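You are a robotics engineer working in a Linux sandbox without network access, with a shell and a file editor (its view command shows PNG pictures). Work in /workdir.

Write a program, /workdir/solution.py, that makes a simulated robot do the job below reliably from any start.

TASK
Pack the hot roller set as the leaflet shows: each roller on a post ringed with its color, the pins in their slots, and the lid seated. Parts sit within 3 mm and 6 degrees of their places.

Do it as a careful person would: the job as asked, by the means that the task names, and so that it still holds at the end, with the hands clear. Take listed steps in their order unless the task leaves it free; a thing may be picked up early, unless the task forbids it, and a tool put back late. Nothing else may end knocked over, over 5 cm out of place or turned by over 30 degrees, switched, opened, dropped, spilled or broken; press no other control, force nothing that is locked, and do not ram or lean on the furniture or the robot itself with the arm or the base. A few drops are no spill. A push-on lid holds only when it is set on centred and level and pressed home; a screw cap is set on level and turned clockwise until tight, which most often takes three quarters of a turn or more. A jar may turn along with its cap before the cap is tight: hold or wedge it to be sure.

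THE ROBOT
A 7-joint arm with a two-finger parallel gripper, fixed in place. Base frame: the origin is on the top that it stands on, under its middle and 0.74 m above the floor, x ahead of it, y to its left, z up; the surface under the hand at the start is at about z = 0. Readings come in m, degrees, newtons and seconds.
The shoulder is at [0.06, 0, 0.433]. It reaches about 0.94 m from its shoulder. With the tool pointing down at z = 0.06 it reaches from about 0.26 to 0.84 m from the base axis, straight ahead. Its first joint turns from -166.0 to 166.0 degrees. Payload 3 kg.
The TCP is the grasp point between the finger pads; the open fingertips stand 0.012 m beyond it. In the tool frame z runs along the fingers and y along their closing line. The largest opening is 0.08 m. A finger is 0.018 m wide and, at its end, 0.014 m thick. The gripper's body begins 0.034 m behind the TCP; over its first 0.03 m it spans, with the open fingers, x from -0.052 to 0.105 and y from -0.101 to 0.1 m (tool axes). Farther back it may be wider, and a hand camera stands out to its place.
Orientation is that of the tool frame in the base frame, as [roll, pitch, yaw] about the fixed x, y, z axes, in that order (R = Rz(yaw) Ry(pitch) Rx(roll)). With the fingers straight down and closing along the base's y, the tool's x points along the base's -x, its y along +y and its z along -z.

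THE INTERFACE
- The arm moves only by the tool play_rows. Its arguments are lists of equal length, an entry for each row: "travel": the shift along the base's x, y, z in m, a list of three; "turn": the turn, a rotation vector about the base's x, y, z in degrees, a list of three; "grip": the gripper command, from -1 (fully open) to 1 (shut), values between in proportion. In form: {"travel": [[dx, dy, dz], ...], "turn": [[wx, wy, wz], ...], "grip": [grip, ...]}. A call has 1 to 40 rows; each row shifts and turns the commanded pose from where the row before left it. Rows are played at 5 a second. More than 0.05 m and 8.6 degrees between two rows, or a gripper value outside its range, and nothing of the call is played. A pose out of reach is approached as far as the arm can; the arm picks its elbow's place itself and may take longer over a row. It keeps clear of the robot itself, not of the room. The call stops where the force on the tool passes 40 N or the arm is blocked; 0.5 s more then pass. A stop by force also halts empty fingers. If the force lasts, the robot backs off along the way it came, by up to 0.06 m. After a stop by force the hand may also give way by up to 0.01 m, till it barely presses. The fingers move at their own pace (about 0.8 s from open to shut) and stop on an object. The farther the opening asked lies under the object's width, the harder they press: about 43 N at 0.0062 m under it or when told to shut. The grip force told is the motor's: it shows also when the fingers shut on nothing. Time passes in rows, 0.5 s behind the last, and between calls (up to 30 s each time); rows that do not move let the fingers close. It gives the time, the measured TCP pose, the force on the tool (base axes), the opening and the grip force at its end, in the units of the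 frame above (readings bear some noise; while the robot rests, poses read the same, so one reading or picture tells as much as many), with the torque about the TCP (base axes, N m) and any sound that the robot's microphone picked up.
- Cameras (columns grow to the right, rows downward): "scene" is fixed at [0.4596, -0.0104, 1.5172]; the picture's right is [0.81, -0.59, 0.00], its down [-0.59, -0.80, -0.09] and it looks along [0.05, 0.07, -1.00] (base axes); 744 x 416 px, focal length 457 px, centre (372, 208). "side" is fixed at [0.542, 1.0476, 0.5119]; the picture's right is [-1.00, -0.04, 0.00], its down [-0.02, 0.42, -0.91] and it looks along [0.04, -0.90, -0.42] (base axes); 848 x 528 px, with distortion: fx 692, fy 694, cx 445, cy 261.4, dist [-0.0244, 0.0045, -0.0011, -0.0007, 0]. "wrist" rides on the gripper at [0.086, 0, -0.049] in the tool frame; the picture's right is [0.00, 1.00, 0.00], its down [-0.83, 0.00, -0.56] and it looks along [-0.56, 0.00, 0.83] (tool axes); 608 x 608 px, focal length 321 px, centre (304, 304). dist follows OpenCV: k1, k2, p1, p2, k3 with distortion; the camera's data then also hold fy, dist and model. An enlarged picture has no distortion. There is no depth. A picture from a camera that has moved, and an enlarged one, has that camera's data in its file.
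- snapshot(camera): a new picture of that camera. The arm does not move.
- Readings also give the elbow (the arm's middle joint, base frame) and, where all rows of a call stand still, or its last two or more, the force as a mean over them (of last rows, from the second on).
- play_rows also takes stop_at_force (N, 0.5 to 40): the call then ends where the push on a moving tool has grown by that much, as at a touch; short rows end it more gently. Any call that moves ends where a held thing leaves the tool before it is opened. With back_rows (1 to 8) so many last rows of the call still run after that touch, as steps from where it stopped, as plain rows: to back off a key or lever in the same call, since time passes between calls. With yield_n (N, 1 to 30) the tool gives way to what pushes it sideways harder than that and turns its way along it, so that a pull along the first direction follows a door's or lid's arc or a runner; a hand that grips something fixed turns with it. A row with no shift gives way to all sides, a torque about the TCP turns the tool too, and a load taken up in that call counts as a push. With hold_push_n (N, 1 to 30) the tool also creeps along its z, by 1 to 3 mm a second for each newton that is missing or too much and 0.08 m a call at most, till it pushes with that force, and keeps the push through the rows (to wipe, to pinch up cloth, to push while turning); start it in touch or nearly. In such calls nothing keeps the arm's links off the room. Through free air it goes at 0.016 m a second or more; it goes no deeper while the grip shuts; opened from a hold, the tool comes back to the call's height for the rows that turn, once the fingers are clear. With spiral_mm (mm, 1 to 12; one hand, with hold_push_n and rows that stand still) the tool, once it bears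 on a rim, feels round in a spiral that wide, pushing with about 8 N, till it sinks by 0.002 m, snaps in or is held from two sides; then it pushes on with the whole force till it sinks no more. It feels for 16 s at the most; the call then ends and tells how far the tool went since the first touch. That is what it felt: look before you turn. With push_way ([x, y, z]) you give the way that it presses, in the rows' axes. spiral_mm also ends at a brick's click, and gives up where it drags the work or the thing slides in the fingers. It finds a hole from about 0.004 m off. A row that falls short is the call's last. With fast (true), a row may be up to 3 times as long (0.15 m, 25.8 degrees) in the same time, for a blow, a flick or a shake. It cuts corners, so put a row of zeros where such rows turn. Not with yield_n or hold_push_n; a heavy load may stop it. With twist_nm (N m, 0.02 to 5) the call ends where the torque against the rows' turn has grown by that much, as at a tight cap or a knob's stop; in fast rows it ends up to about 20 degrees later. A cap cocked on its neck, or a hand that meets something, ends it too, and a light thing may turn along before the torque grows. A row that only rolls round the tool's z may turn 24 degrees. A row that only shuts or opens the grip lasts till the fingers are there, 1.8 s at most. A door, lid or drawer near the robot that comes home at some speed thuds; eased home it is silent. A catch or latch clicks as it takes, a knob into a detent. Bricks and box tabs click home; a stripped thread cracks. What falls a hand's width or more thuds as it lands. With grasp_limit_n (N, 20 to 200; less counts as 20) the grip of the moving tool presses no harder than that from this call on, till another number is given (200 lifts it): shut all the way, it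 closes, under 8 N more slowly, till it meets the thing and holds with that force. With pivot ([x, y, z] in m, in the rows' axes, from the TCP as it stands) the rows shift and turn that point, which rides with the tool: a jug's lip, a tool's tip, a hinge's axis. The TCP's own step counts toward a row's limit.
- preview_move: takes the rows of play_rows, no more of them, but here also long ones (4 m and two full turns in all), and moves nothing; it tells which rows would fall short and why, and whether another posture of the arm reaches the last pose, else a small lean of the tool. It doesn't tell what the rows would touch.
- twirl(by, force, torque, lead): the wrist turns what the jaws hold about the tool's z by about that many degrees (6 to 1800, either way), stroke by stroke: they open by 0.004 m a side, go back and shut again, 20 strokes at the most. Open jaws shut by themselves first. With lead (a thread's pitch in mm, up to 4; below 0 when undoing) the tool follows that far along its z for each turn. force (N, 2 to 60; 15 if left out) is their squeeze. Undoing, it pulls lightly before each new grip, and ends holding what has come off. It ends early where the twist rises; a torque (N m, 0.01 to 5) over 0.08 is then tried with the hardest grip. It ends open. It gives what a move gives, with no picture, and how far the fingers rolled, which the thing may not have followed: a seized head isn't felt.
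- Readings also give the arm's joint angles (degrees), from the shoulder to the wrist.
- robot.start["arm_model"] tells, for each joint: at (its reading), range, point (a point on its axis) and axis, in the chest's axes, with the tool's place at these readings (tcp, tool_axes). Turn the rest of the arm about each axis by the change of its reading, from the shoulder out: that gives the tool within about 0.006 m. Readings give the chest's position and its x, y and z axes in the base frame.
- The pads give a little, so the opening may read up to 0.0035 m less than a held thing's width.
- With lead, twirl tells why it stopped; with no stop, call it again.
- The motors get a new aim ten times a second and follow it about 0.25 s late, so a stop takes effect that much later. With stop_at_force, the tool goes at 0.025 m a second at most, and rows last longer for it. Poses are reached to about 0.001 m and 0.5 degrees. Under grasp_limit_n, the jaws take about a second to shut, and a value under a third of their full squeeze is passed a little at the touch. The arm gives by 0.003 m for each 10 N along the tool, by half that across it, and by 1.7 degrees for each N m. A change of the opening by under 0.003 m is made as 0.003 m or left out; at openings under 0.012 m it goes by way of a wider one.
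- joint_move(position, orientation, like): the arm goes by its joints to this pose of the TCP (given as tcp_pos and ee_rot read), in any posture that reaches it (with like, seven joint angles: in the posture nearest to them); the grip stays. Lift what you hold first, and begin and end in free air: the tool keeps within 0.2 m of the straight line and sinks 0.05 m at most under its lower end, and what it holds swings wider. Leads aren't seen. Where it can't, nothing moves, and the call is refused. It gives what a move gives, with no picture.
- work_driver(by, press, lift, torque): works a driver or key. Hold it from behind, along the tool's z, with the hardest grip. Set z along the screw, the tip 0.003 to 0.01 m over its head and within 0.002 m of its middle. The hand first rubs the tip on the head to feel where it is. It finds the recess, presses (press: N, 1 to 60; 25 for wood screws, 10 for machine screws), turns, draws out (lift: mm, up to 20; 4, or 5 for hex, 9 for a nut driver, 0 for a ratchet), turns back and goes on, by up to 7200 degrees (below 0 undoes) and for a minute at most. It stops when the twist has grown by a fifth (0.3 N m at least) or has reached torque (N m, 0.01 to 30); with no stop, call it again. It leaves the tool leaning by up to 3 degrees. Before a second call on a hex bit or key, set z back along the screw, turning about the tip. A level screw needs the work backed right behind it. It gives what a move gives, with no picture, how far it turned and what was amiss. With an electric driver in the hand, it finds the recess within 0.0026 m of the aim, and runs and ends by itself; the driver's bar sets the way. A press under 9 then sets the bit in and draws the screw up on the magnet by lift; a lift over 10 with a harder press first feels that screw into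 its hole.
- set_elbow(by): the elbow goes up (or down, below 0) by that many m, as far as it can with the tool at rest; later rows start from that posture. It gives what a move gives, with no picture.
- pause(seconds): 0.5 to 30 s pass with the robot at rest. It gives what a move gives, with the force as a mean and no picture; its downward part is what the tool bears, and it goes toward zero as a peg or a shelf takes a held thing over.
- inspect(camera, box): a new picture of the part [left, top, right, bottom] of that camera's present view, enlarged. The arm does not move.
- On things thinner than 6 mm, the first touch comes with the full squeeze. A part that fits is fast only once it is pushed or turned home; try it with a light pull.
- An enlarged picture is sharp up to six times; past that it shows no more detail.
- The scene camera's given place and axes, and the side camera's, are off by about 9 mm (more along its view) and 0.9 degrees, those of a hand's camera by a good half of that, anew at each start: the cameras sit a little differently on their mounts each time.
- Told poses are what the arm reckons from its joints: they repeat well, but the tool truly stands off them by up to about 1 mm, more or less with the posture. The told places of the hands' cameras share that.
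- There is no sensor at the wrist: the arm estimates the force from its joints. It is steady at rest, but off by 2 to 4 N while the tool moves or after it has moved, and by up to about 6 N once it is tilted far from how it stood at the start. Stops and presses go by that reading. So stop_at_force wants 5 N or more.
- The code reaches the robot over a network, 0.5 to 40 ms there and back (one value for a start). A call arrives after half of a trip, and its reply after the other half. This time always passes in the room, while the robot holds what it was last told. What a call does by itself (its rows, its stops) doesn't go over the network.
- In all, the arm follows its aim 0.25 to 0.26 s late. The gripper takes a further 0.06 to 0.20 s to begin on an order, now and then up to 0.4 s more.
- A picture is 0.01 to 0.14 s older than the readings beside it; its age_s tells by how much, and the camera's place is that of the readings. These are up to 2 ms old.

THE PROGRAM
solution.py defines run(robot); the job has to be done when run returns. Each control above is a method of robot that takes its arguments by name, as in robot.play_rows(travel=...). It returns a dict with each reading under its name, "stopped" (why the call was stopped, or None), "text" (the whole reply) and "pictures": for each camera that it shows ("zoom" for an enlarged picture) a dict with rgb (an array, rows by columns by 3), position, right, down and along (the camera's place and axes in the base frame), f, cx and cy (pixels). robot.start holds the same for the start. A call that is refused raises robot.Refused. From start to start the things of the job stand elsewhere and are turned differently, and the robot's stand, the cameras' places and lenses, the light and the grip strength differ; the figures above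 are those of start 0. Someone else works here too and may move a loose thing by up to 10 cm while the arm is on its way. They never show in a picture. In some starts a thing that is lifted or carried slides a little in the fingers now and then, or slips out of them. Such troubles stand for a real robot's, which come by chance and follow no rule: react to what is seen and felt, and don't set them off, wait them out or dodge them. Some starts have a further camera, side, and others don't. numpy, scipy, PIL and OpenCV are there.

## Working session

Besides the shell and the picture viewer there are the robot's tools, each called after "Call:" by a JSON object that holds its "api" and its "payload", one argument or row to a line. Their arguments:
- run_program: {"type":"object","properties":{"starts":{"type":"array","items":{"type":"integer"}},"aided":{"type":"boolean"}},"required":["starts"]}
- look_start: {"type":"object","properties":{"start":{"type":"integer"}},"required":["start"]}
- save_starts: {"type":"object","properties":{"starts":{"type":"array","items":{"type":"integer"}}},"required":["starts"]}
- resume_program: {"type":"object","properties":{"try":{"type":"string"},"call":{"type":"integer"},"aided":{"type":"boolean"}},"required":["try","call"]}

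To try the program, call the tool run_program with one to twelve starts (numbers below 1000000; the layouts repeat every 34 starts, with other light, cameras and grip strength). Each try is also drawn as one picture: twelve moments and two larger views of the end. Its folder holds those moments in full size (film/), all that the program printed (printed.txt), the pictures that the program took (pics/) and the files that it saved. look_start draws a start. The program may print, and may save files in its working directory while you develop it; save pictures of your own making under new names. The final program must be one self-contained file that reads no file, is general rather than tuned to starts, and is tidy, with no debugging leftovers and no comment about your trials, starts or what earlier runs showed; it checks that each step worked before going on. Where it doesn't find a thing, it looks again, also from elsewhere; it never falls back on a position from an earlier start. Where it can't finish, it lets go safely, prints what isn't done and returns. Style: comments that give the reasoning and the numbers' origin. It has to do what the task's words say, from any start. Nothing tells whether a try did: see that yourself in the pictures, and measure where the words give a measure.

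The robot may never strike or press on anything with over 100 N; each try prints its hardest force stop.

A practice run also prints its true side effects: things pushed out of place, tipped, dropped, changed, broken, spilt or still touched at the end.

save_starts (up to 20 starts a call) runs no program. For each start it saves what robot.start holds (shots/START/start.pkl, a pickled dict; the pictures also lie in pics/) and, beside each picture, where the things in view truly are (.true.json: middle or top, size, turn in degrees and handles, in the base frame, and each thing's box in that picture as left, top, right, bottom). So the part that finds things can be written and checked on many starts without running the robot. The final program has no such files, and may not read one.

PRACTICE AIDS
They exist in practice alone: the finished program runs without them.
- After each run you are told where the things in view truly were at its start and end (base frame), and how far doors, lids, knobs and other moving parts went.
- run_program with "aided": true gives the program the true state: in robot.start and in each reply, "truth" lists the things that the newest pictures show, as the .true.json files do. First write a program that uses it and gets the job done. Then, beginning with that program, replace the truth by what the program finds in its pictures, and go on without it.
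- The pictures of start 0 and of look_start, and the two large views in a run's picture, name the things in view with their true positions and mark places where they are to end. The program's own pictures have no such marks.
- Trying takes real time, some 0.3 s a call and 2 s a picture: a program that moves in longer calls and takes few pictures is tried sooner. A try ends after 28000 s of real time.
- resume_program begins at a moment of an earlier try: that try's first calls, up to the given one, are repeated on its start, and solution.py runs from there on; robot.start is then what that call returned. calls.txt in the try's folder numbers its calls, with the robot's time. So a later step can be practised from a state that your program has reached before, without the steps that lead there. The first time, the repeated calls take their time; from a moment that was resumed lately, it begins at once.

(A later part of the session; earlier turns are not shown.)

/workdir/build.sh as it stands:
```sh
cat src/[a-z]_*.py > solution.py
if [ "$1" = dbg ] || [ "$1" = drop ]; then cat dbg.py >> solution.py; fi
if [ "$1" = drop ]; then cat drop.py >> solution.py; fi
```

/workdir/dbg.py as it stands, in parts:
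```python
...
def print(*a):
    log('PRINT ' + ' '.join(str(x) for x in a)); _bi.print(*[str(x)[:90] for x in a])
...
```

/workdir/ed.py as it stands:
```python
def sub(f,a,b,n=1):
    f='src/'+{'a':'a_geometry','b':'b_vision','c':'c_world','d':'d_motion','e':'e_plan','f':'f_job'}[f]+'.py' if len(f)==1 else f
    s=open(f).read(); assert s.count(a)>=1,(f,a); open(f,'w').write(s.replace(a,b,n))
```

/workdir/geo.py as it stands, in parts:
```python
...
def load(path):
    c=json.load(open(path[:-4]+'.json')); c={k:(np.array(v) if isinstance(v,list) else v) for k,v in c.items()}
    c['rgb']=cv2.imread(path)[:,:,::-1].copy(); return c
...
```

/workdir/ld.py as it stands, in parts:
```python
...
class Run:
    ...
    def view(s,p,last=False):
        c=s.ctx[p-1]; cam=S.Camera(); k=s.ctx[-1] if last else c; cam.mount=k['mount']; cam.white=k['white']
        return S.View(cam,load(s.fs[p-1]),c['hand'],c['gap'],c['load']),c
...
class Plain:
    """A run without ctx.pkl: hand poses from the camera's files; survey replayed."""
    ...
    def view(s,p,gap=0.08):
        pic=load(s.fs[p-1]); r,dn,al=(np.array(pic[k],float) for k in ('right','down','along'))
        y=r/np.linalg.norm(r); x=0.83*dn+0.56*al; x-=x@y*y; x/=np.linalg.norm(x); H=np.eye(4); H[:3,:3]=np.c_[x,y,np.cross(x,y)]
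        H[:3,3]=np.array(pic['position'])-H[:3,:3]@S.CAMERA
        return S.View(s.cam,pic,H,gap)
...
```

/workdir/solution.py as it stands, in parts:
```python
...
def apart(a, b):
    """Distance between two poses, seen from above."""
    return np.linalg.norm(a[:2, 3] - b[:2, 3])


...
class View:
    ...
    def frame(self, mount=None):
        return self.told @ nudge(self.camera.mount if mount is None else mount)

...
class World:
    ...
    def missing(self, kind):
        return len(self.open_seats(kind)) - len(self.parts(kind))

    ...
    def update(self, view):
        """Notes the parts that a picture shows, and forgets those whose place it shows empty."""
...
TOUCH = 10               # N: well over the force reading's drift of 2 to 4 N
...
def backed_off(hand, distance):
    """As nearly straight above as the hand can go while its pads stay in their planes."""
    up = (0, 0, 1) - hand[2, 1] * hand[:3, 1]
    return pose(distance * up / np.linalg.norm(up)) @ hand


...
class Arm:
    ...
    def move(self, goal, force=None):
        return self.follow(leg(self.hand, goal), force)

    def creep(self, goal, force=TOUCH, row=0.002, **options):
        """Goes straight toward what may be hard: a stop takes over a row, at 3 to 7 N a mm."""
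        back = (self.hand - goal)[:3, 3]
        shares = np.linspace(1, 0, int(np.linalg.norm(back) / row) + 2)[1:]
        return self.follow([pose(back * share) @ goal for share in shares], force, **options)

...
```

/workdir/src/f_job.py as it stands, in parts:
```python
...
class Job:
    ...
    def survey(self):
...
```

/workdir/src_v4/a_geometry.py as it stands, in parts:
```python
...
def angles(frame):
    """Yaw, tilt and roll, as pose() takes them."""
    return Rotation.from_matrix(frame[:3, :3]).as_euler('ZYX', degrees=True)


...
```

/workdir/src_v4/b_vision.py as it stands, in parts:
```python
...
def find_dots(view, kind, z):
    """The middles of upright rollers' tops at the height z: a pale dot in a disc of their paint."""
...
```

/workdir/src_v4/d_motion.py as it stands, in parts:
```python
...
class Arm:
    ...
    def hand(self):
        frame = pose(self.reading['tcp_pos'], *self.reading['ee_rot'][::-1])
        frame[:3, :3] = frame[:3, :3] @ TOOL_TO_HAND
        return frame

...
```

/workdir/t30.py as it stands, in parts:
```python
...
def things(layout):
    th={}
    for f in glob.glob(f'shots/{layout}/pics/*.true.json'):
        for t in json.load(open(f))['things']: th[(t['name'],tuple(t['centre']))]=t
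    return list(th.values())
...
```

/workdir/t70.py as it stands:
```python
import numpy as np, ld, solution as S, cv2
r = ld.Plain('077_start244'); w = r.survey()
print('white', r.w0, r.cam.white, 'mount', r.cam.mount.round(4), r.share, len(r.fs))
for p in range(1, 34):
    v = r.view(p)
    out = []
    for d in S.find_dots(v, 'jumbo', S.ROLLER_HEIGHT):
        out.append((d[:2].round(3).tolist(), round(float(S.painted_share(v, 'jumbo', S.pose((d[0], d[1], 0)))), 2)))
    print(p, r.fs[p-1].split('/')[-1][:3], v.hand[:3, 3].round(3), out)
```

```bash
cd /workdir && PYTHONPATH=/workdir python3 - <<'E'
from ed import sub
sub('a', """# Hue span and least saturation of each paint, once the heater's white is made neutral. The three
# neighbouring hues lie at 280, 300 and 328 degrees.
PAINT = {'jumbo': (258, 290, 0.25), 'lid': (290, 316, 0.25), 'large': (316, 360, 0.25),
""", """# Hue span and least saturation of each paint, once the heater's white is made neutral. The three
# neighbouring hues lie at 282, 301 and 330 degrees. A warmer or cooler light on one part of the
# table shifts them by up to 10, so their spans overlap; the shapes tell those parts apart.
PAINT = {'jumbo': (258, 298, 0.25), 'lid': (290, 316, 0.25), 'large': (312, 360, 0.25),
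""")
sub('f', """            arm.move(backed_off(goal, height))
            arm.creep(goal)
""", """            arm.move(backed_off(goal, height), TOUCH)
            arm.creep(goal)
""")
E
sh build.sh && diff cand_077.py solution.py
cat > t74.py <<'E'
from ld import *
from t30 import things
from multiprocessing import Pool
cv2.setNumThreads(1)
R=pickle.load(open('hues.pkl','rb'))
NEW=dict(S.PAINT); OLD=dict(NEW,jumbo=(258,290,.25),large=(316,360,.25))
def one(d):
    r=R[d]; P=Plain(d); T=things(int(d.split('start')[1])%34); res=[]
    P.cam.mount,P.cam.white=r['mount'],r['white']; vs=[P.view(p) for p in range(1,8)]
    for paint in (OLD,NEW):
        S.PAINT.update(paint); W=S.World(); W.heater,W.leaflet=r['heater'],r['leaflet']; seen=0
        for v in vs: W.update(v); seen+=sum(p.seen_in is v for p in W.loose)
        false=[p.kind for p in W.loose if min([np.linalg.norm(p.frame[:2,3]-t['centre'][:2]) for t in T if p.kind in t['name']],default=9)>.015]
        hints=[k for v in vs for k in ('jumbo','large') for h in W.hints(v,k) if min(np.linalg.norm(h[:2]-t['centre'][:2]) for t in T if k in t['name'])>.08]
        res.append(({k:W.missing(k) for k in S.KINDS if W.missing(k)},false,len(hints),seen))
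    return d,res
if __name__=='__main__':
    with Pool(2) as P: out=P.map(one,list(R),1)
    for d,(o,n) in out:
        if o[:3]!=n[:3] or n[1]: print(d[5:],o,n)
    for i,t in enumerate(('old','new')): print(t,'missing',sum(sum(r[i][0].values()) for _,r in out),'false',sum(len(r[i][1]) for _,r in out),'false hints',sum(r[i][2] for _,r in out),'sightings',sum(r[i][3] for _,r in out))
E
time timeout 570 python3 t74.py
```

```text
59,60c59,61
< # neighbouring hues lie at 280, 300 and 328 degrees.
< PAINT = {'jumbo': (258, 290, 0.25), 'lid': (290, 316, 0.25), 'large': (316, 360, 0.25),
---
> # neighbouring hues lie at 282, 301 and 330 degrees. A warmer or cooler light on one part of the
> # table shifts them by up to 10, so their spans overlap; the shapes tell those parts apart.
> PAINT = {'jumbo': (258, 298, 0.25), 'lid': (290, 316, 0.25), 'large': (312, 360, 0.25),
1943c1944
<             arm.move(backed_off(goal, height))
---
>             arm.move(backed_off(goal, height), TOUCH)
026_start141 ({}, [], 0, 39) ({}, [], 1, 39)
026_start161 ({'pin': 3}, [], 1, 37) ({'pin': 3}, [], 2, 37)
027_start169 ({'pin': 1}, [], 1, 35) ({'pin': 1}, [], 2, 35)
029_start175 ({}, [], 0, 38) ({}, [], 1, 38)
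037_start186 ({'large': 1, 'small': 1}, [], 0, 38) ({'small': 1}, [], 0, 39)
064_start229 ({'pin': 3}, [], 1, 41) ({'pin': 3}, [], 2, 41)
065_start237 ({}, [], 1, 35) ({}, [], 2, 35)
077_start244 ({'jumbo': 2, 'pin': 1}, [], 0, 30) ({'pin': 1}, [], 0, 40)
old missing 155 false 0 false hints 57 sightings 4844
new missing 152 false 0 false hints 63 sightings 4858
real	3m34.483s
user	6m40.654s
sys	0m23.178s
```

```bash
cd /workdir && python3 t70.py | sed -n '5,6p;17p;23,34p'
```

```text
4 016 [0.37  0.001 0.381] [([0.316, 0.016], 0.91), ([0.371, 0.101], 0.88), ([0.495, 0.055], 0.86), ([0.189, 0.166], 0.9)]
5 020 [ 0.328 -0.155  0.381] [([0.371, 0.102], 0.89), ([0.316, 0.016], 0.9), ([0.495, 0.055], 0.87)]
16 063 [0.365 0.018 0.201] [([0.316, 0.015], 0.93), ([0.371, 0.1], 0.91), ([0.494, 0.054], 0.88)]
22 104 [0.314 0.016 0.111] [([0.372, 0.1], 0.8), ([0.492, 0.052], 0.88)]
23 108 [0.386 0.033 0.201] [([0.371, 0.101], 0.91), ([0.383, -0.002], 0.92), ([0.494, 0.054], 0.89)]
24 111 [0.478 0.101 0.201] [([0.494, 0.053], 0.89), ([0.383, -0.002], 0.84), ([0.371, 0.1], 0.88)]
25 115 [0.434 0.044 0.201] [([0.371, 0.101], 0.92), ([0.383, -0.001], 0.92), ([0.494, 0.054], 0.9)]
26 118 [0.49  0.001 0.2  ] [([0.383, -0.001], 0.89), ([0.494, 0.054], 0.89), ([0.37, 0.101], 0.83)]
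27 122 [0.533 0.058 0.201] [([0.494, 0.054], 0.88), ([0.369, 0.1], 0.86), ([0.382, -0.002], 0.85)]
28 128 [0.494 0.052 0.082] [([0.495, 0.054], 0.92)]
29 144 [0.519 0.057 0.201] [([0.494, 0.054], 0.92)]
30 147 [0.478 0.105 0.201] [([0.494, 0.053], 0.89), ([0.371, 0.1], 0.88), ([0.383, -0.002], 0.84)]
31 151 [0.434 0.05  0.201] [([0.371, 0.101], 0.92), ([0.383, -0.002], 0.92), ([0.494, 0.054], 0.88)]
32 154 [0.49  0.007 0.201] [([0.382, -0.001], 0.89), ([0.494, 0.054], 0.9), ([0.37, 0.101], 0.83)]
33 157 [0.534 0.064 0.201] [([0.494, 0.054], 0.87), ([0.369, 0.1], 0.86), ([0.382, -0.002], 0.85)]
```

```bash
cd /workdir && awk 'length>100' solution.py | wc -l && cp solution.py cand_078.py
```

```text
0
```

Call:
{"api": "run_program", "payload": {
  "starts": [244]
}}

```text
start 244: the program ran to its end; ended at 621 s after 409 calls; force stops 0; side effects: none; picture: runs/078_start244/film.png
truly, at the start (base frame, m): roller heater middle [0.138, 0.317, 0.046], turned 177.0 degrees; jumbo roller middle [0.317, 0.015, 0.031], turned 82.0 degrees; jumbo roller middle [0.372, 0.1, 0.031], turned -146.0 degrees; jumbo roller middle [0.495, 0.054, 0.031], turned 14.0 degrees; jumbo roller middle [0.189, 0.165, 0.031], turned -27.0 degrees; large roller middle [0.568, -0.004, 0.031], turned -118.0 degrees; large roller middle [0.482, -0.18, 0.031], turned -93.0 degrees; large roller middle [0.257, -0.093, 0.031], turned 47.0 degrees; small roller middle [0.442, 0.225, 0.031], turned -124.0 degrees; small roller middle [0.368, 0.337, 0.031], turned 128.0 degrees; roller pin middle [0.107, 0.493, 0.035], turned -112.0 degrees; roller pin middle [0.135, 0.482, 0.035], turned -112.0 degrees; roller pin middle [0.163, 0.471, 0.035], turned -112.0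 degrees; roller pin middle [0.187, 0.461, 0.035], turned -112.0 degrees; roller pin middle [0.215, 0.45, 0.035], turned -112.0 degrees; roller lid middle [0.401, 0.747, 0.051], turned -92.0 degrees
truly, at the end (base frame, m): roller heater middle [0.138, 0.317, 0.046], turned 177.0 degrees; jumbo roller middle [0.246, 0.279, 0.077], turned 139.0 degrees; jumbo roller middle [0.191, 0.282, 0.077], turned -150.0 degrees; jumbo roller middle [0.136, 0.284, 0.077], turned 132.0 degrees; jumbo roller middle [0.081, 0.287, 0.077], turned 120.0 degrees; large roller middle [0.16, 0.35, 0.077], turned 177.0 degrees; large roller middle [0.206, 0.348, 0.077], turned -66.0 degrees; large roller middle [0.253, 0.346, 0.077], turned 164.0 degrees; small roller middle [0.116, 0.353, 0.077], turned -22.0 degrees; small roller middle [0.075, 0.355, 0.077], turned -130.0 degrees; roller pin middle [0.022, 0.276, 0.08], turned -3.0 degrees; roller pin middle [0.028, 0.372, 0.08], turned -3.0 degrees; roller pin middle [0.027, 0.348, 0.08], turned 177.0 degrees; roller pin middle [0.025, 0.321, 0.08], turned 177.0 degrees; roller pin middle [0.024, 0.298, 0.08], turned 177.0 degrees; roller lid middle [0.137, 0.316, 0.09], turned -3.0 degrees
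Setback: the fingers did not get hold of the large roller.
Done: all rollers and pins are packed and the lid is seated.
```

```bash
cd /workdir; cat > t75.py <<'E'
import numpy as np, ld, solution as S
r = ld.Plain('078_start244'); w = r.survey()
for p in range(12, 44):
    v = r.view(p)
    if v.hand[2, 3] < 0.3 and S.apart(v.hand, w.heater) > .2:
        print(p, v.hand[:3, 3].round(3), S.angles(v.hand).round(0), [d[:2].round(3).tolist() for d in S.find_dots(v, 'large', S.ROLLER_HEIGHT)])
E
python3 t75.py; python3 - <<'E'
rows=[l.split() for l in open('/workdir/runs/078_start244/calls.txt') if l[0].isdigit()]
t=0;out=[];n=0
for r in rows:
    d=float(r[1])-t; t=float(r[1])
    if r[3]=='snapshot': n+=1; out.append('\n%s pic%d:'%(r[0],n))
    elif r[3]!='preview_move': out.append('%.1f'%d)
print(' '.join(out).split('\n')[27:42] and '\n'.join(' '.join(out).split('\n')[27:42]))
E
```

```text
17 [0.493 0.054 0.11 ] [30. 10. -0.] [[0.567, -0.004]]
20 [0.314 0.016 0.11 ] [30. 10.  0.] [[0.258, -0.091]]
23 [0.371 0.099 0.111] [45. -0. -0.] []
26 [ 0.259 -0.091  0.11 ] [ 0. 20.  0.] [[0.256, -0.093]]
29 [ 0.481 -0.179  0.111] [-0. -0.  0.] [[0.481, -0.18]]
32 [ 0.567 -0.004  0.111] [15. -0. -0.] [[0.567, -0.004]]
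33 [0.588 0.008 0.201] [30. -0. -0.] [[0.629, 0.047]]
34 [0.629 0.047 0.111] [75. -0.  0.] [[0.629, 0.047]]
37 [0.44  0.223 0.111] [45. -1.  0.] []
40 [0.368 0.335 0.11 ] [45. -0. -0.] []
147 pic27: 1.0 4.6 0.7 0.9 1.3 1.1 
154 pic28: 1.3 5.3 
160 pic29: 1.1 1.2 5.9 0.9 1.9 0.9 5.3 
169 pic30: 1.0 4.6 0.7 1.4 1.3 1.3 
176 pic31: 1.3 4.4 
182 pic32: 0.9 1.1 5.9 1.2 1.1 3.1 1.7 
191 pic33: 0.9 2.7 1.1 
198 pic34: 1.1 1.2 5.7 0.9 1.9 0.9 4.9 
207 pic35: 0.9 4.7 0.9 1.4 1.5 
213 pic36: 1.3 3.2 
219 pic37: 0.9 1.2 5.7 0.9 1.9 0.9 4.6 
228 pic38: 0.9 4.7 1.8 1.3 1.2 
234 pic39: 1.3 4.1 
240 pic40: 1.1 1.2 5.7 0.9 1.9 0.9 4.5 
249 pic41: 1.0 4.8 0.7 1.4 1.3 1.1 
```

Call:
{"api": "run_program", "payload": {
  "starts": [254,255,256,257,258,259,260,261,262,263,264,265]
}}

```text
start 254: the program ran to its end; ended at 600 s after 390 calls; force stops 0; side effects: none; picture: runs/079_start254/film.png
truly, at the start (base frame, m): roller heater middle [0.172, -0.325, 0.046], turned 175.0 degrees; jumbo roller middle [0.348, -0.604, 0.031], turned 145.0 degrees; jumbo roller middle [0.185, -0.691, 0.031], turned -28.0 degrees; jumbo roller middle [0.364, -0.501, 0.031], turned -26.0 degrees; jumbo roller middle [0.408, -0.683, 0.031], turned -125.0 degrees; large roller middle [0.171, -0.785, 0.031], turned 59.0 degrees; large roller middle [0.449, -0.542, 0.031], turned 16.0 degrees; large roller middle [0.341, -0.68, 0.031], turned -133.0 degrees; small roller middle [0.261, -0.6, 0.031], turned 90.0 degrees; small roller middle [0.369, -0.742, 0.031], turned -178.0 degrees; roller pin middle [0.308, -0.094, 0.035], turned -118.0 degrees; roller pin middle [0.335, -0.108, 0.035], turned -118.0 degrees; roller pin middle [0.361, -0.122, 0.035], turned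 -118.0 degrees; roller pin middle [0.385, -0.134, 0.035], turned -118.0 degrees; roller pin middle [0.412, -0.148, 0.035], turned -118.0 degrees; roller lid middle [0.326, 0.07, 0.051], turned 167.0 degrees
truly, at the end (base frame, m): roller heater middle [0.172, -0.324, 0.046], turned 175.0 degrees; jumbo roller middle [0.115, -0.351, 0.077], turned 140.0 degrees; jumbo roller middle [0.225, -0.361, 0.077], turned -18.0 degrees; jumbo roller middle [0.279, -0.366, 0.077], turned -16.0 degrees; jumbo roller middle [0.169, -0.356, 0.077], turned -115.0 degrees; large roller middle [0.289, -0.299, 0.077], turned 84.0 degrees; large roller middle [0.194, -0.291, 0.077], turned 55.0 degrees; large roller middle [0.242, -0.295, 0.077], turned -63.0 degrees; small roller middle [0.11, -0.283, 0.077], turned 100.0 degrees; small roller middle [0.151, -0.287, 0.077], turned -123.0 degrees; roller pin middle [0.06, -0.314, 0.08], turned 175.0 degrees; roller pin middle [0.055, -0.361, 0.08], turned 175.0 degrees; roller pin middle [0.057, -0.338, 0.08], turned 175.0 degrees; roller pin middle [0.064, -0.265, 0.08], turned 175.0 degrees; roller pin middle [0.061, -0.292, 0.08], turned 175.0 degrees; roller lid middle [0.172, -0.324, 0.09], turned 175.0 degrees
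Done: all rollers and pins are packed and the lid is seated.

start 255: the program ran to its end; ended at 648 s after 412 calls; force stops 0; side effects: none; picture: runs/079_start255/film.png
truly, at the start (base frame, m): roller heater middle [0.387, 0.209, 0.046], turned 146.0 degrees; jumbo roller middle [0.599, 0.027, 0.031], turned 59.0 degrees; jumbo roller middle [0.316, -0.223, 0.031], turned 163.0 degrees; jumbo roller middle [0.257, -0.286, 0.031], turned 167.0 degrees; jumbo roller middle [0.44, -0.221, 0.031], turned 64.0 degrees; large roller middle [0.348, -0.043, 0.031], turned -133.0 degrees; large roller middle [0.349, -0.144, 0.031], turned 52.0 degrees; large roller middle [0.465, -0.081, 0.031], turned -23.0 degrees; small roller middle [0.219, -0.122, 0.031], turned -114.0 degrees; small roller middle [0.539, -0.03, 0.031], turned -111.0 degrees; roller pin middle [0.564, 0.313, 0.035], turned -147.0 degrees; roller pin middle [0.581, 0.288, 0.035], turned -147.0 degrees; roller pin middle [0.597, 0.263, 0.035], turned -147.0 degrees; roller pin middle [0.612, 0.241, 0.035], turned -147.0 degrees; roller pin middle [0.628, 0.216, 0.035], turned -147.0 degrees; roller lid middle [0.853, 0.342, 0.051], turned -84.0 degrees
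truly, at the end (base frame, m): roller heater middle [0.387, 0.209, 0.046], turned 146.0 degrees; jumbo roller middle [0.46, 0.121, 0.077], turned 39.0 degrees; jumbo roller middle [0.324, 0.214, 0.077], turned -81.0 degrees; jumbo roller middle [0.37, 0.183, 0.077], turned -153.0 degrees; jumbo roller middle [0.415, 0.153, 0.077], turned 134.0 degrees; large roller middle [0.424, 0.227, 0.077], turned -123.0 degrees; large roller middle [0.501, 0.175, 0.077], turned 48.0 degrees; large roller middle [0.462, 0.201, 0.077], turned -43.0 degrees; small roller middle [0.353, 0.275, 0.077], turned 1.0 degrees; small roller middle [0.387, 0.252, 0.077], turned -11.0 degrees; roller pin middle [0.281, 0.254, 0.08], turned -34.0 degrees; roller pin middle [0.321, 0.314, 0.08], turned -34.0 degrees; roller pin middle [0.294, 0.274, 0.08], turned 146.0 degrees; roller pin middle [0.308, 0.294, 0.08], turned 146.0 degrees; roller pin middle [0.267, 0.234, 0.08], turned 146.0 degrees; roller lid middle [0.388, 0.209, 0.09], turned 146.0 degrees
Setback: the lid slipped out of the fingers.
Done: all rollers and pins are packed and the lid is seated.

start 256: the program ran to its end; ended at 635 s after 394 calls; force stops 0; side effects: none; picture: runs/079_start256/film.png
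truly, at the start (base frame, m): roller heater middle [0.467, 0.121, 0.046], turned 139.0 degrees; jumbo roller middle [0.273, -0.036, 0.031], turned 96.0 degrees; jumbo roller middle [0.479, -0.105, 0.031], turned 111.0 degrees; jumbo roller middle [0.213, -0.388, 0.031], turned 58.0 degrees; jumbo roller middle [0.305, -0.247, 0.031], turned -123.0 degrees; large roller middle [0.374, -0.141, 0.031], turned 57.0 degrees; large roller middle [0.036, -0.248, 0.031], turned -144.0 degrees; large roller middle [0.356, 0.0, 0.031], turned -159.0 degrees; small roller middle [0.097, -0.289, 0.031], turned -31.0 degrees; small roller middle [0.432, -0.179, 0.031], turned -117.0 degrees; roller pin middle [0.478, 0.312, 0.035], turned -138.0 degrees; roller pin middle [0.498, 0.29, 0.035], turned -138.0 degrees; roller pin middle [0.518, 0.268, 0.035], turned -138.0 degrees; roller pin middle [0.536, 0.248, 0.035], turned -138.0 degrees; roller pin middle [0.557, 0.226, 0.035], turned -138.0 degrees; roller lid middle [0.788, 0.22, 0.051], turned -37.0 degrees
truly, at the end (base frame, m): roller heater middle [0.467, 0.121, 0.046], turned 139.0 degrees; jumbo roller middle [0.529, 0.024, 0.077], turned 100.0 degrees; jumbo roller middle [0.404, 0.132, 0.077], turned 114.0 degrees; jumbo roller middle [0.488, 0.061, 0.077], turned 107.0 degrees; jumbo roller middle [0.446, 0.096, 0.077], turned -88.0 degrees; large roller middle [0.54, 0.103, 0.077], turned 46.0 degrees; large roller middle [0.576, 0.072, 0.077], turned -51.0 degrees; large roller middle [0.505, 0.134, 0.077], turned 175.0 degrees; small roller middle [0.471, 0.162, 0.077], turned 18.0 degrees; small roller middle [0.441, 0.189, 0.077], turned -8.0 degrees; roller pin middle [0.35, 0.158, 0.08], turned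 -41.0 degrees; roller pin middle [0.413, 0.23, 0.08], turned 139.0 degrees; roller pin middle [0.38, 0.194, 0.08], turned 139.0 degrees; roller pin middle [0.366, 0.175, 0.08], turned -41.0 degrees; roller pin middle [0.398, 0.214, 0.08], turned -41.0 degrees; roller lid middle [0.467, 0.12, 0.09], turned -41.0 degrees
Done: all rollers and pins are packed and the lid is seated.

start 257: the program ran to its end; ended at 600 s after 387 calls; force stops 0; side effects: none; picture: runs/079_start257/film.png
truly, at the start (base frame, m): roller heater middle [0.252, 0.258, 0.046], turned -93.0 degrees; jumbo roller middle [0.32, -0.084, 0.031], turned 129.0 degrees; jumbo roller middle [0.084, 0.36, 0.031], turned -131.0 degrees; jumbo roller middle [0.455, 0.202, 0.031], turned -157.0 degrees; jumbo roller middle [0.209, -0.179, 0.031], turned 157.0 degrees; large roller middle [0.216, 0.048, 0.031], turned -121.0 degrees; large roller middle [0.412, 0.058, 0.031], turned -86.0 degrees; large roller middle [0.424, -0.049, 0.031], turned -168.0 degrees; small roller middle [0.391, 0.382, 0.031], turned 177.0 degrees; small roller middle [0.379, -0.102, 0.031], turned -11.0 degrees; roller pin middle [0.272, 0.506, 0.035], turned -97.0 degrees; roller pin middle [0.302, 0.502, 0.035], turned -97.0 degrees; roller pin middle [0.331, 0.498, 0.035], turned -97.0 degrees; roller pin middle [0.358, 0.495, 0.035], turned -97.0 degrees; roller pin middle [0.388, 0.491, 0.035], turned -97.0 degrees; roller lid middle [0.296, 0.678, 0.051], turned 10.0 degrees
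truly, at the end (base frame, m): roller heater middle [0.252, 0.258, 0.046], turned -93.0 degrees; jumbo roller middle [0.28, 0.201, 0.077], turned -174.0 degrees; jumbo roller middle [0.29, 0.365, 0.077], turned -165.0 degrees; jumbo roller middle [0.287, 0.311, 0.077], turned -130.0 degrees; jumbo roller middle [0.284, 0.256, 0.077], turned -100.0 degrees; large roller middle [0.223, 0.374, 0.077], turned -4.0 degrees; large roller middle [0.221, 0.327, 0.077], turned 1.0 degrees; large roller middle [0.218, 0.28, 0.077], turned -82.0 degrees; small roller middle [0.215, 0.236, 0.077], turned -172.0 degrees; small roller middle [0.213, 0.195, 0.077], turned 44.0 degrees; roller pin middle [0.268, 0.144, 0.08], turned -93.0 degrees; roller pin middle [0.22, 0.146, 0.08], turned -93.0 degrees; roller pin middle [0.246, 0.145, 0.08], turned -93.0 degrees; roller pin middle [0.196, 0.148, 0.08], turned -93.0 degrees; roller pin middle [0.294, 0.143, 0.08], turned -93.0 degrees; roller lid middle [0.251, 0.259, 0.09], turned 87.0 degrees
Done: all rollers and pins are packed and the lid is seated.

start 258: the program ran to its end; ended at 590 s after 377 calls; force stops 0; side effects: none; picture: runs/079_start258/film.png
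truly, at the start (base frame, m): roller heater middle [0.355, -0.089, 0.046], turned -142.0 degrees; jumbo roller middle [0.244, -0.391, 0.031], turned -83.0 degrees; jumbo roller middle [0.129, -0.201, 0.031], turned -167.0 degrees; jumbo roller middle [0.183, -0.453, 0.031], turned 4.0 degrees; jumbo roller middle [0.174, -0.286, 0.031], turned -159.0 degrees; large roller middle [0.148, -0.386, 0.031], turned 26.0 degrees; large roller middle [0.046, -0.213, 0.031], turned 71.0 degrees; large roller middle [0.287, 0.082, 0.031], turned -41.0 degrees; small roller middle [-0.015, -0.461, 0.031], turned -11.0 degrees; small roller middle [0.376, -0.264, 0.031], turned 169.0 degrees; roller pin middle [0.399, 0.165, 0.035], turned -134.0 degrees; roller pin middle [0.421, 0.144, 0.035], turned -134.0 degrees; roller pin middle [0.442, 0.123, 0.035], turned -134.0 degrees; roller pin middle [0.461, 0.104, 0.035], turned -134.0 degrees; roller pin middle [0.483, 0.083, 0.035], turned -134.0 degrees; roller lid middle [0.663, 0.209, 0.051], turned -158.0 degrees
truly, at the end (base frame, m): roller heater middle [0.355, -0.089, 0.046], turned -142.0 degrees; jumbo roller middle [0.376, -0.114, 0.077], turned -45.0 degrees; jumbo roller middle [0.419, -0.081, 0.077], turned -113.0 degrees; jumbo roller middle [0.332, -0.148, 0.077], turned 57.0 degrees; jumbo roller middle [0.462, -0.046, 0.077], turned -105.0 degrees; large roller middle [0.35, -0.049, 0.077], turned 139.0 degrees; large roller middle [0.423, 0.008, 0.077], turned 139.0 degrees; large roller middle [0.387, -0.02, 0.077], turned -32.0 degrees; small roller middle [0.283, -0.102, 0.077], turned 57.0 degrees; small roller middle [0.315, -0.077, 0.077], turned -167.0 degrees; roller pin middle [0.237,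 -0.123, 0.08], turned -142.0 degrees; roller pin middle [0.253, -0.142, 0.08], turned -142.0 degrees; roller pin middle [0.268, -0.161, 0.08], turned -142.0 degrees; roller pin middle [0.282, -0.18, 0.08], turned -142.0 degrees; roller pin middle [0.298, -0.197, 0.08], turned -142.0 degrees; roller lid middle [0.356, -0.089, 0.09], turned -142.0 degrees
Done: all rollers and pins are packed and the lid is seated.

start 259: the program ran to its end; ended at 607 s after 416 calls; force stops 0; side effects: none; picture: runs/079_start259/film.png
truly, at the start (base frame, m): roller heater middle [0.504, 0.186, 0.046], turned 143.0 degrees; jumbo roller middle [0.518, -0.069, 0.031], turned -79.0 degrees; jumbo roller middle [0.266, 0.121, 0.031], turned -117.0 degrees; jumbo roller middle [0.183, -0.224, 0.031], turned 142.0 degrees; jumbo roller middle [0.469, -0.007, 0.031], turned -170.0 degrees; large roller middle [0.323, -0.087, 0.031], turned 142.0 degrees; large roller middle [0.367, -0.162, 0.031], turned -123.0 degrees; large roller middle [0.36, -0.352, 0.031], turned -20.0 degrees; small roller middle [0.411, 0.022, 0.031], turned -20.0 degrees; small roller middle [0.418, -0.122, 0.031], turned -27.0 degrees; roller pin middle [0.583, 0.427, 0.035], turned -133.0 degrees; roller pin middle [0.604, 0.406, 0.035], turned -133.0 degrees; roller pin middle [0.626, 0.386, 0.035], turned -133.0 degrees; roller pin middle [0.646, 0.368, 0.035], turned -133.0 degrees; roller pin middle [0.668, 0.347, 0.035], turned -133.0 degrees; roller lid middle [0.825, 0.42, 0.051], turned -28.0 degrees
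truly, at the end (base frame, m): roller heater middle [0.504, 0.187, 0.046], turned 143.0 degrees; jumbo roller middle [0.485, 0.161, 0.077], turned -86.0 degrees; jumbo roller middle [0.441, 0.194, 0.077], turned -112.0 degrees; jumbo roller middle [0.573, 0.095, 0.077], turned -150.0 degrees; jumbo roller middle [0.529, 0.128, 0.077], turned -177.0 degrees; large roller middle [0.579, 0.174, 0.077], turned 134.0 degrees; large roller middle [0.616, 0.146, 0.077], turned -114.0 degrees; large roller middle [0.541, 0.202, 0.077], turned 34.0 degrees; small roller middle [0.473, 0.254, 0.077], turned 64.0 degrees; small roller middle [0.506, 0.229, 0.077], turned -35.0 degrees; roller pin middle [0.444, 0.293, 0.08], turned -37.0 degrees; roller pin middle [0.428, 0.273, 0.08], turned -37.0 degrees; roller pin middle [0.413, 0.253, 0.08], turned -37.0 degrees; roller pin middle [0.4, 0.236, 0.08], turned -37.0 degrees; roller pin middle [0.384, 0.215, 0.08], turned -37.0 degrees; roller lid middle [0.504, 0.187, 0.09], turned -37.0 degrees
Done: all rollers and pins are packed and the lid is seated.

start 260: the program ran to its end; ended at 759 s after 473 calls; force stops 0; side effects: none; picture: runs/079_start260/film.png
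truly, at the start (base frame, m): roller heater middle [0.183, 0.362, 0.046], turned -31.0 degrees; jumbo roller middle [0.372, 0.165, 0.031], turned 44.0 degrees; jumbo roller middle [0.225, 0.005, 0.031], turned -176.0 degrees; jumbo roller middle [0.246, 0.131, 0.031], turned 166.0 degrees; jumbo roller middle [0.337, 0.088, 0.031], turned -17.0 degrees; large roller middle [0.41, 0.281, 0.031], turned 117.0 degrees; large roller middle [0.327, 0.026, 0.031], turned -100.0 degrees; large roller middle [0.403, 0.55, 0.031], turned -130.0 degrees; small roller middle [0.271, -0.096, 0.031], turned 23.0 degrees; small roller middle [0.312, 0.155, 0.031], turned -5.0 degrees; roller pin middle [0.204, 0.625, 0.035], turned -120.0 degrees; roller pin middle [0.23, 0.61, 0.035], turned -120.0 degrees; roller pin middle [0.256, 0.596, 0.035], turned -120.0 degrees; roller pin middle [0.279, 0.582, 0.035], turned -120.0 degrees; roller pin middle [0.305, 0.568, 0.035], turned -120.0 degrees; roller lid middle [0.274, 0.791, 0.051], turned 169.0 degrees
truly, at the end (base frame, m): roller heater middle [0.183, 0.362, 0.046], turned -31.0 degrees; jumbo roller middle [0.246, 0.362, 0.077], turned 103.0 degrees; jumbo roller middle [0.104, 0.446, 0.077], turned -101.0 degrees; jumbo roller middle [0.199, 0.39, 0.077], turned -135.0 degrees; jumbo roller middle [0.152, 0.418, 0.077], turned 42.0 degrees; large roller middle [0.108, 0.366, 0.077], turned -123.0 degrees; large roller middle [0.067, 0.39, 0.077], turned -27.0 degrees; large roller middle [0.148, 0.342, 0.077], turned -41.0 degrees; small roller middle [0.186, 0.32, 0.077], turned 11.0 degrees; small roller middle [0.221, 0.299, 0.077], turned 72.0 degrees; roller pin middle [0.292, 0.324, 0.08], turned -31.0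 degrees; roller pin middle [0.281, 0.305, 0.08], turned -31.0 degrees; roller pin middle [0.268, 0.285, 0.08], turned -31.0 degrees; roller pin middle [0.257, 0.264, 0.08], turned -31.0 degrees; roller pin middle [0.305, 0.347, 0.08], turned -31.0 degrees; roller lid middle [0.183, 0.363, 0.09], turned 149.0 degrees
Setback: the small roller slipped out of the fingers.
Setback: the small roller slipped out of the fingers.
Done: all rollers and pins are packed and the lid is seated.

start 261: the program ran to its end; ended at 605 s after 385 calls; force stops 0; side effects: none; picture: runs/079_start261/film.png
truly, at the start (base frame, m): roller heater middle [0.287, -0.229, 0.046], turned -87.0 degrees; jumbo roller middle [0.319, -0.563, 0.031], turned -76.0 degrees; jumbo roller middle [0.122, -0.502, 0.031], turned -78.0 degrees; jumbo roller middle [0.433, -0.366, 0.031], turned -2.0 degrees; jumbo roller middle [0.096, -0.283, 0.031], turned 87.0 degrees; large roller middle [0.386, -0.573, 0.031], turned 134.0 degrees; large roller middle [0.188, -0.501, 0.031], turned 120.0 degrees; large roller middle [0.374, -0.443, 0.031], turned 15.0 degrees; small roller middle [0.206, -0.693, 0.031], turned -139.0 degrees; small roller middle [0.417, -0.283, 0.031], turned 116.0 degrees; roller pin middle [0.272, 0.054, 0.035], turned -124.0 degrees; roller pin middle [0.296, 0.037, 0.035], turned -124.0 degrees; roller pin middle [0.321, 0.02, 0.035], turned -124.0 degrees; roller pin middle [0.343, 0.005, 0.035], turned -124.0 degrees; roller pin middle [0.368, -0.012, 0.035], turned -124.0 degrees; roller lid middle [0.248, 0.265, 0.051], turned 118.0 degrees
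truly, at the end (base frame, m): roller heater middle [0.287, -0.229, 0.046], turned -87.0 degrees; jumbo roller middle [0.315, -0.118, 0.077], turned -28.0 degrees; jumbo roller middle [0.322, -0.283, 0.077], turned -75.0 degrees; jumbo roller middle [0.32, -0.228, 0.077], turned -14.0 degrees; jumbo roller middle [0.316, -0.173, 0.077], turned 104.0 degrees; large roller middle [0.25, -0.164, 0.077], turned 122.0 degrees; large roller middle [0.247, -0.118, 0.077], turned 137.0 degrees; large roller middle [0.252, -0.211, 0.077], turned -12.0 degrees; small roller middle [0.254, -0.255, 0.077], turned -136.0 degrees; small roller middle [0.255, -0.296, 0.077], turned -59.0 degrees; roller pin middle [0.27, -0.344, 0.08], turned 93.0 degrees; roller pin middle [0.293, -0.342, 0.08], turned 93.0 degrees; roller pin middle [0.315, -0.341, 0.08], turned 93.0 degrees; roller pin middle [0.244, -0.344, 0.08], turned 92.0 degrees; roller pin middle [0.342, -0.34, 0.08], turned 93.0 degrees; roller lid middle [0.287, -0.229, 0.09], turned -88.0 degrees
Done: all rollers and pins are packed and the lid is seated.

start 262: the program ran to its end; ended at 648 s after 405 calls; force stops 0; side effects: none; picture: runs/079_start262/film.png
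truly, at the start (base frame, m): roller heater middle [0.402, -0.003, 0.046], turned -121.0 degrees; jumbo roller middle [0.752, -0.316, 0.031], turned -66.0 degrees; jumbo roller middle [0.749, -0.165, 0.031], turned -60.0 degrees; jumbo roller middle [0.817, -0.276, 0.031], turned 158.0 degrees; jumbo roller middle [0.588, -0.172, 0.031], turned -115.0 degrees; large roller middle [0.683, -0.032, 0.031], turned -130.0 degrees; large roller middle [0.615, -0.081, 0.031], turned 116.0 degrees; large roller middle [0.502, -0.143, 0.031], turned 60.0 degrees; small roller middle [0.837, -0.166, 0.031], turned -175.0 degrees; small roller middle [0.563, -0.336, 0.031], turned -158.0 degrees; roller pin middle [0.215, 0.058, 0.035], turned -17.0 degrees; roller pin middle [0.224, 0.087, 0.035], turned -17.0 degrees; roller pin middle [0.233, 0.115, 0.035], turned -17.0 degrees; roller pin middle [0.241, 0.141, 0.035], turned -17.0 degrees; roller pin middle [0.25, 0.169, 0.035], turned -17.0 degrees; roller lid middle [0.311, 0.427, 0.051], turned 32.0 degrees
truly, at the end (base frame, m): roller heater middle [0.402, -0.003, 0.046], turned -121.0 degrees; jumbo roller middle [0.458, 0.027, 0.077], turned -37.0 degrees; jumbo roller middle [0.429, -0.02, 0.077], turned -46.0 degrees; jumbo roller middle [0.486, 0.075, 0.077], turned -172.0 degrees; jumbo roller middle [0.401, -0.067, 0.077], turned -101.0 degrees; large roller middle [0.406, 0.072, 0.077], turned -55.0 degrees; large roller middle [0.383, 0.031, 0.077], turned 176.0 degrees; large roller middle [0.431, 0.113, 0.077], turned 74.0 degrees; small roller middle [0.339, -0.042, 0.077], turned 92.0 degrees; small roller middle [0.359, -0.007, 0.077], turned -113.0 degrees; roller pin middle [0.343, -0.1,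 0.08], turned 59.0 degrees; roller pin middle [0.302, -0.075, 0.08], turned 59.0 degrees; roller pin middle [0.325, -0.089, 0.08], turned 59.0 degrees; roller pin middle [0.366, -0.114, 0.08], turned 59.0 degrees; roller pin middle [0.386, -0.126, 0.08], turned 59.0 degrees; roller lid middle [0.403, -0.004, 0.09], turned 59.0 degrees
Done: all rollers and pins are packed and the lid is seated.

start 263: the program ran to its end; ended at 677 s after 432 calls; force stops 0; side effects: none; picture: runs/079_start263/film.png
truly, at the start (base frame, m): roller heater middle [0.569, 0.012, 0.046], turned -135.0 degrees; jumbo roller middle [0.358, 0.021, 0.031], turned -112.0 degrees; jumbo roller middle [0.368, 0.209, 0.031], turned 16.0 degrees; jumbo roller middle [0.294, -0.036, 0.031], turned 31.0 degrees; jumbo roller middle [0.206, -0.168, 0.031], turned -28.0 degrees; large roller middle [0.409, -0.213, 0.031], turned -5.0 degrees; large roller middle [0.35, -0.165, 0.031], turned -37.0 degrees; large roller middle [0.409, 0.08, 0.031], turned 41.0 degrees; small roller middle [0.538, 0.267, 0.031], turned -160.0 degrees; small roller middle [0.287, -0.112, 0.031], turned -59.0 degrees; roller pin middle [0.688, 0.239, 0.035], turned -121.0 degrees; roller pin middle [0.714, 0.223, 0.035], turned -121.0 degrees; roller pin middle [0.74, 0.208, 0.035], turned -121.0 degrees; roller pin middle [0.763, 0.194, 0.035], turned -121.0 degrees; roller pin middle [0.788, 0.179, 0.035], turned -121.0 degrees; roller lid middle [0.781, 0.473, 0.051], turned 139.0 degrees
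truly, at the end (base frame, m): roller heater middle [0.569, 0.012, 0.046], turned -135.0 degrees; jumbo roller middle [0.63, 0.028, 0.077], turned -112.0 degrees; jumbo roller middle [0.591, -0.01, 0.077], turned -29.0 degrees; jumbo roller middle [0.552, -0.05, 0.077], turned 30.0 degrees; jumbo roller middle [0.67, 0.067, 0.077], turned 33.0 degrees; large roller middle [0.592, 0.084, 0.077], turned 85.0 degrees; large roller middle [0.559, 0.051, 0.077], turned 38.0 degrees; large roller middle [0.625, 0.117, 0.077], turned 12.0 degrees; small roller middle [0.527, 0.02, 0.077], turned -175.0 degrees; small roller middle [0.498, -0.009, 0.077], turned -45.0 degrees; roller pin middle [0.473, -0.052, 0.08], turned -135.0 degrees; roller pin middle [0.488, -0.067, 0.08], turned -135.0 degrees; roller pin middle [0.522, -0.101, 0.08], turned -135.0 degrees; roller pin middle [0.505, -0.083, 0.08], turned -135.0 degrees; roller pin middle [0.456, -0.034, 0.08], turned -135.0 degrees; roller lid middle [0.785, 0.53, 0.051], turned 142.0 degrees
Setback: no grip leaves room for the lid.
Setback: no grip leaves room for the lid.
Setback: no grip leaves room for the lid.
Setback: no grip leaves room for the lid.
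Setback: no grip leaves room for the lid.
Setback: no grip leaves room for the lid.
Setback: no grip leaves room for the lid.
Setback: no grip leaves room for the lid.
Setback: no grip leaves room for the lid.
Setback: no grip leaves room for the lid.
Setback: no grip leaves room for the lid.
Setback: no grip leaves room for the lid.
Not done; still to be packed: 1 x lid.

start 264: the program ran to its end; ended at 580 s after 378 calls; force stops 0; side effects: none; picture: runs/079_start264/film.png
truly, at the start (base frame, m): roller heater middle [0.336, -0.056, 0.046], turned 41.0 degrees; jumbo roller middle [0.7, -0.218, 0.031], turned -121.0 degrees; jumbo roller middle [0.687, -0.089, 0.031], turned 65.0 degrees; jumbo roller middle [0.87, -0.192, 0.031], turned 135.0 degrees; jumbo roller middle [0.826, -0.136, 0.031], turned -130.0 degrees; large roller middle [0.523, -0.052, 0.031], turned 159.0 degrees; large roller middle [0.43, -0.164, 0.031], turned -143.0 degrees; large roller middle [0.547, -0.134, 0.031], turned 107.0 degrees; small roller middle [0.468, -0.241, 0.031], turned -122.0 degrees; small roller middle [0.61, -0.406, 0.031], turned 15.0 degrees; roller pin middle [0.229, 0.039, 0.035], turned -22.0 degrees; roller pin middle [0.24, 0.067, 0.035], turned -22.0 degrees; roller pin middle [0.252, 0.094, 0.035], turned -22.0 degrees; roller pin middle [0.262, 0.119, 0.035], turned -22.0 degrees; roller pin middle [0.273, 0.147, 0.035], turned -22.0 degrees; roller lid middle [0.252, 0.384, 0.051], turned -126.0 degrees
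truly, at the end (base frame, m): roller heater middle [0.336, -0.056, 0.046], turned 41.0 degrees; jumbo roller middle [0.232, -0.105, 0.077], turned -139.0 degrees; jumbo roller middle [0.273, -0.068, 0.077], turned 61.0 degrees; jumbo roller middle [0.356, 0.005, 0.077], turned 11.0 degrees; jumbo roller middle [0.315, -0.032, 0.077], turned 151.0 degrees; large roller middle [0.308, -0.126, 0.077], turned 140.0 degrees; large roller middle [0.273, -0.158, 0.077], turned -132.0 degrees; large roller middle [0.344, -0.096, 0.077], turned 162.0 degrees; small roller middle [0.408, -0.04, 0.077], turned -94.0 degrees; small roller middle [0.377, -0.067, 0.077], turned 41.0 degrees; roller pin middle [0.388, 0.056, 0.08], turned 41.0 degrees; roller pin middle [0.42, 0.02, 0.08], turned 41.0 degrees; roller pin middle [0.406, 0.036, 0.08], turned 41.0 degrees; roller pin middle [0.437, 0.0, 0.08], turned 41.0 degrees; roller pin middle [0.454, -0.018, 0.08], turned 41.0 degrees; roller lid middle [0.335, -0.056, 0.09], turned -138.0 degrees
Done: all rollers and pins are packed and the lid is seated.

start 265: the program ran to its end; ended at 593 s after 384 calls; force stops 0; side effects: none; picture: runs/079_start265/film.png
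truly, at the start (base frame, m): roller heater middle [0.295, 0.427, 0.046], turned -172.0 degrees; jumbo roller middle [0.21, 0.129, 0.031], turned -139.0 degrees; jumbo roller middle [0.359, 0.254, 0.031], turned 84.0 degrees; jumbo roller middle [0.514, -0.047, 0.031], turned -62.0 degrees; jumbo roller middle [0.357, 0.181, 0.031], turned 90.0 degrees; large roller middle [0.352, -0.033, 0.031], turned -59.0 degrees; large roller middle [0.456, 0.16, 0.031], turned -89.0 degrees; large roller middle [0.418, 0.029, 0.031], turned 23.0 degrees; small roller middle [0.095, 0.31, 0.031], turned -166.0 degrees; small roller middle [0.446, 0.252, 0.031], turned 86.0 degrees; roller pin middle [0.289, 0.581, 0.035], turned -79.0 degrees; roller pin middle [0.319, 0.587, 0.035], turned -79.0 degrees; roller pin middle [0.348, 0.593, 0.035], turned -79.0 degrees; roller pin middle [0.374, 0.598, 0.035], turned -79.0 degrees; roller pin middle [0.404, 0.604, 0.035], turned -79.0 degrees; roller lid middle [0.387, 0.783, 0.051], turned 149.0 degrees
truly, at the end (base frame, m): roller heater middle [0.295, 0.427, 0.046], turned -172.0 degrees; jumbo roller middle [0.409, 0.412, 0.077], turned -86.0 degrees; jumbo roller middle [0.354, 0.404, 0.077], turned 77.0 degrees; jumbo roller middle [0.3, 0.395, 0.077], turned -23.0 degrees; jumbo roller middle [0.246, 0.387, 0.077], turned 99.0 degrees; large roller middle [0.31, 0.464, 0.077], turned -6.0 degrees; large roller middle [0.356, 0.472, 0.077], turned -97.0 degrees; large roller middle [0.403, 0.478, 0.077], turned 31.0 degrees; small roller middle [0.226, 0.452, 0.077], turned -7.0 degrees; small roller middle [0.267, 0.458, 0.077], turned 95.0 degrees; roller pin middle [0.183, 0.41, 0.08], turned -172.0 degrees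; roller pin middle [0.18, 0.433, 0.08], turned -172.0 degrees; roller pin middle [0.187, 0.386, 0.08], turned -172.0 degrees; roller pin middle [0.176, 0.459, 0.08], turned -172.0 degrees; roller pin middle [0.191, 0.362, 0.08], turned -172.0 degrees; roller lid middle [0.296, 0.428, 0.09], turned -171.0 degrees
Done: all rollers and pins are packed and the lid is seated.
```

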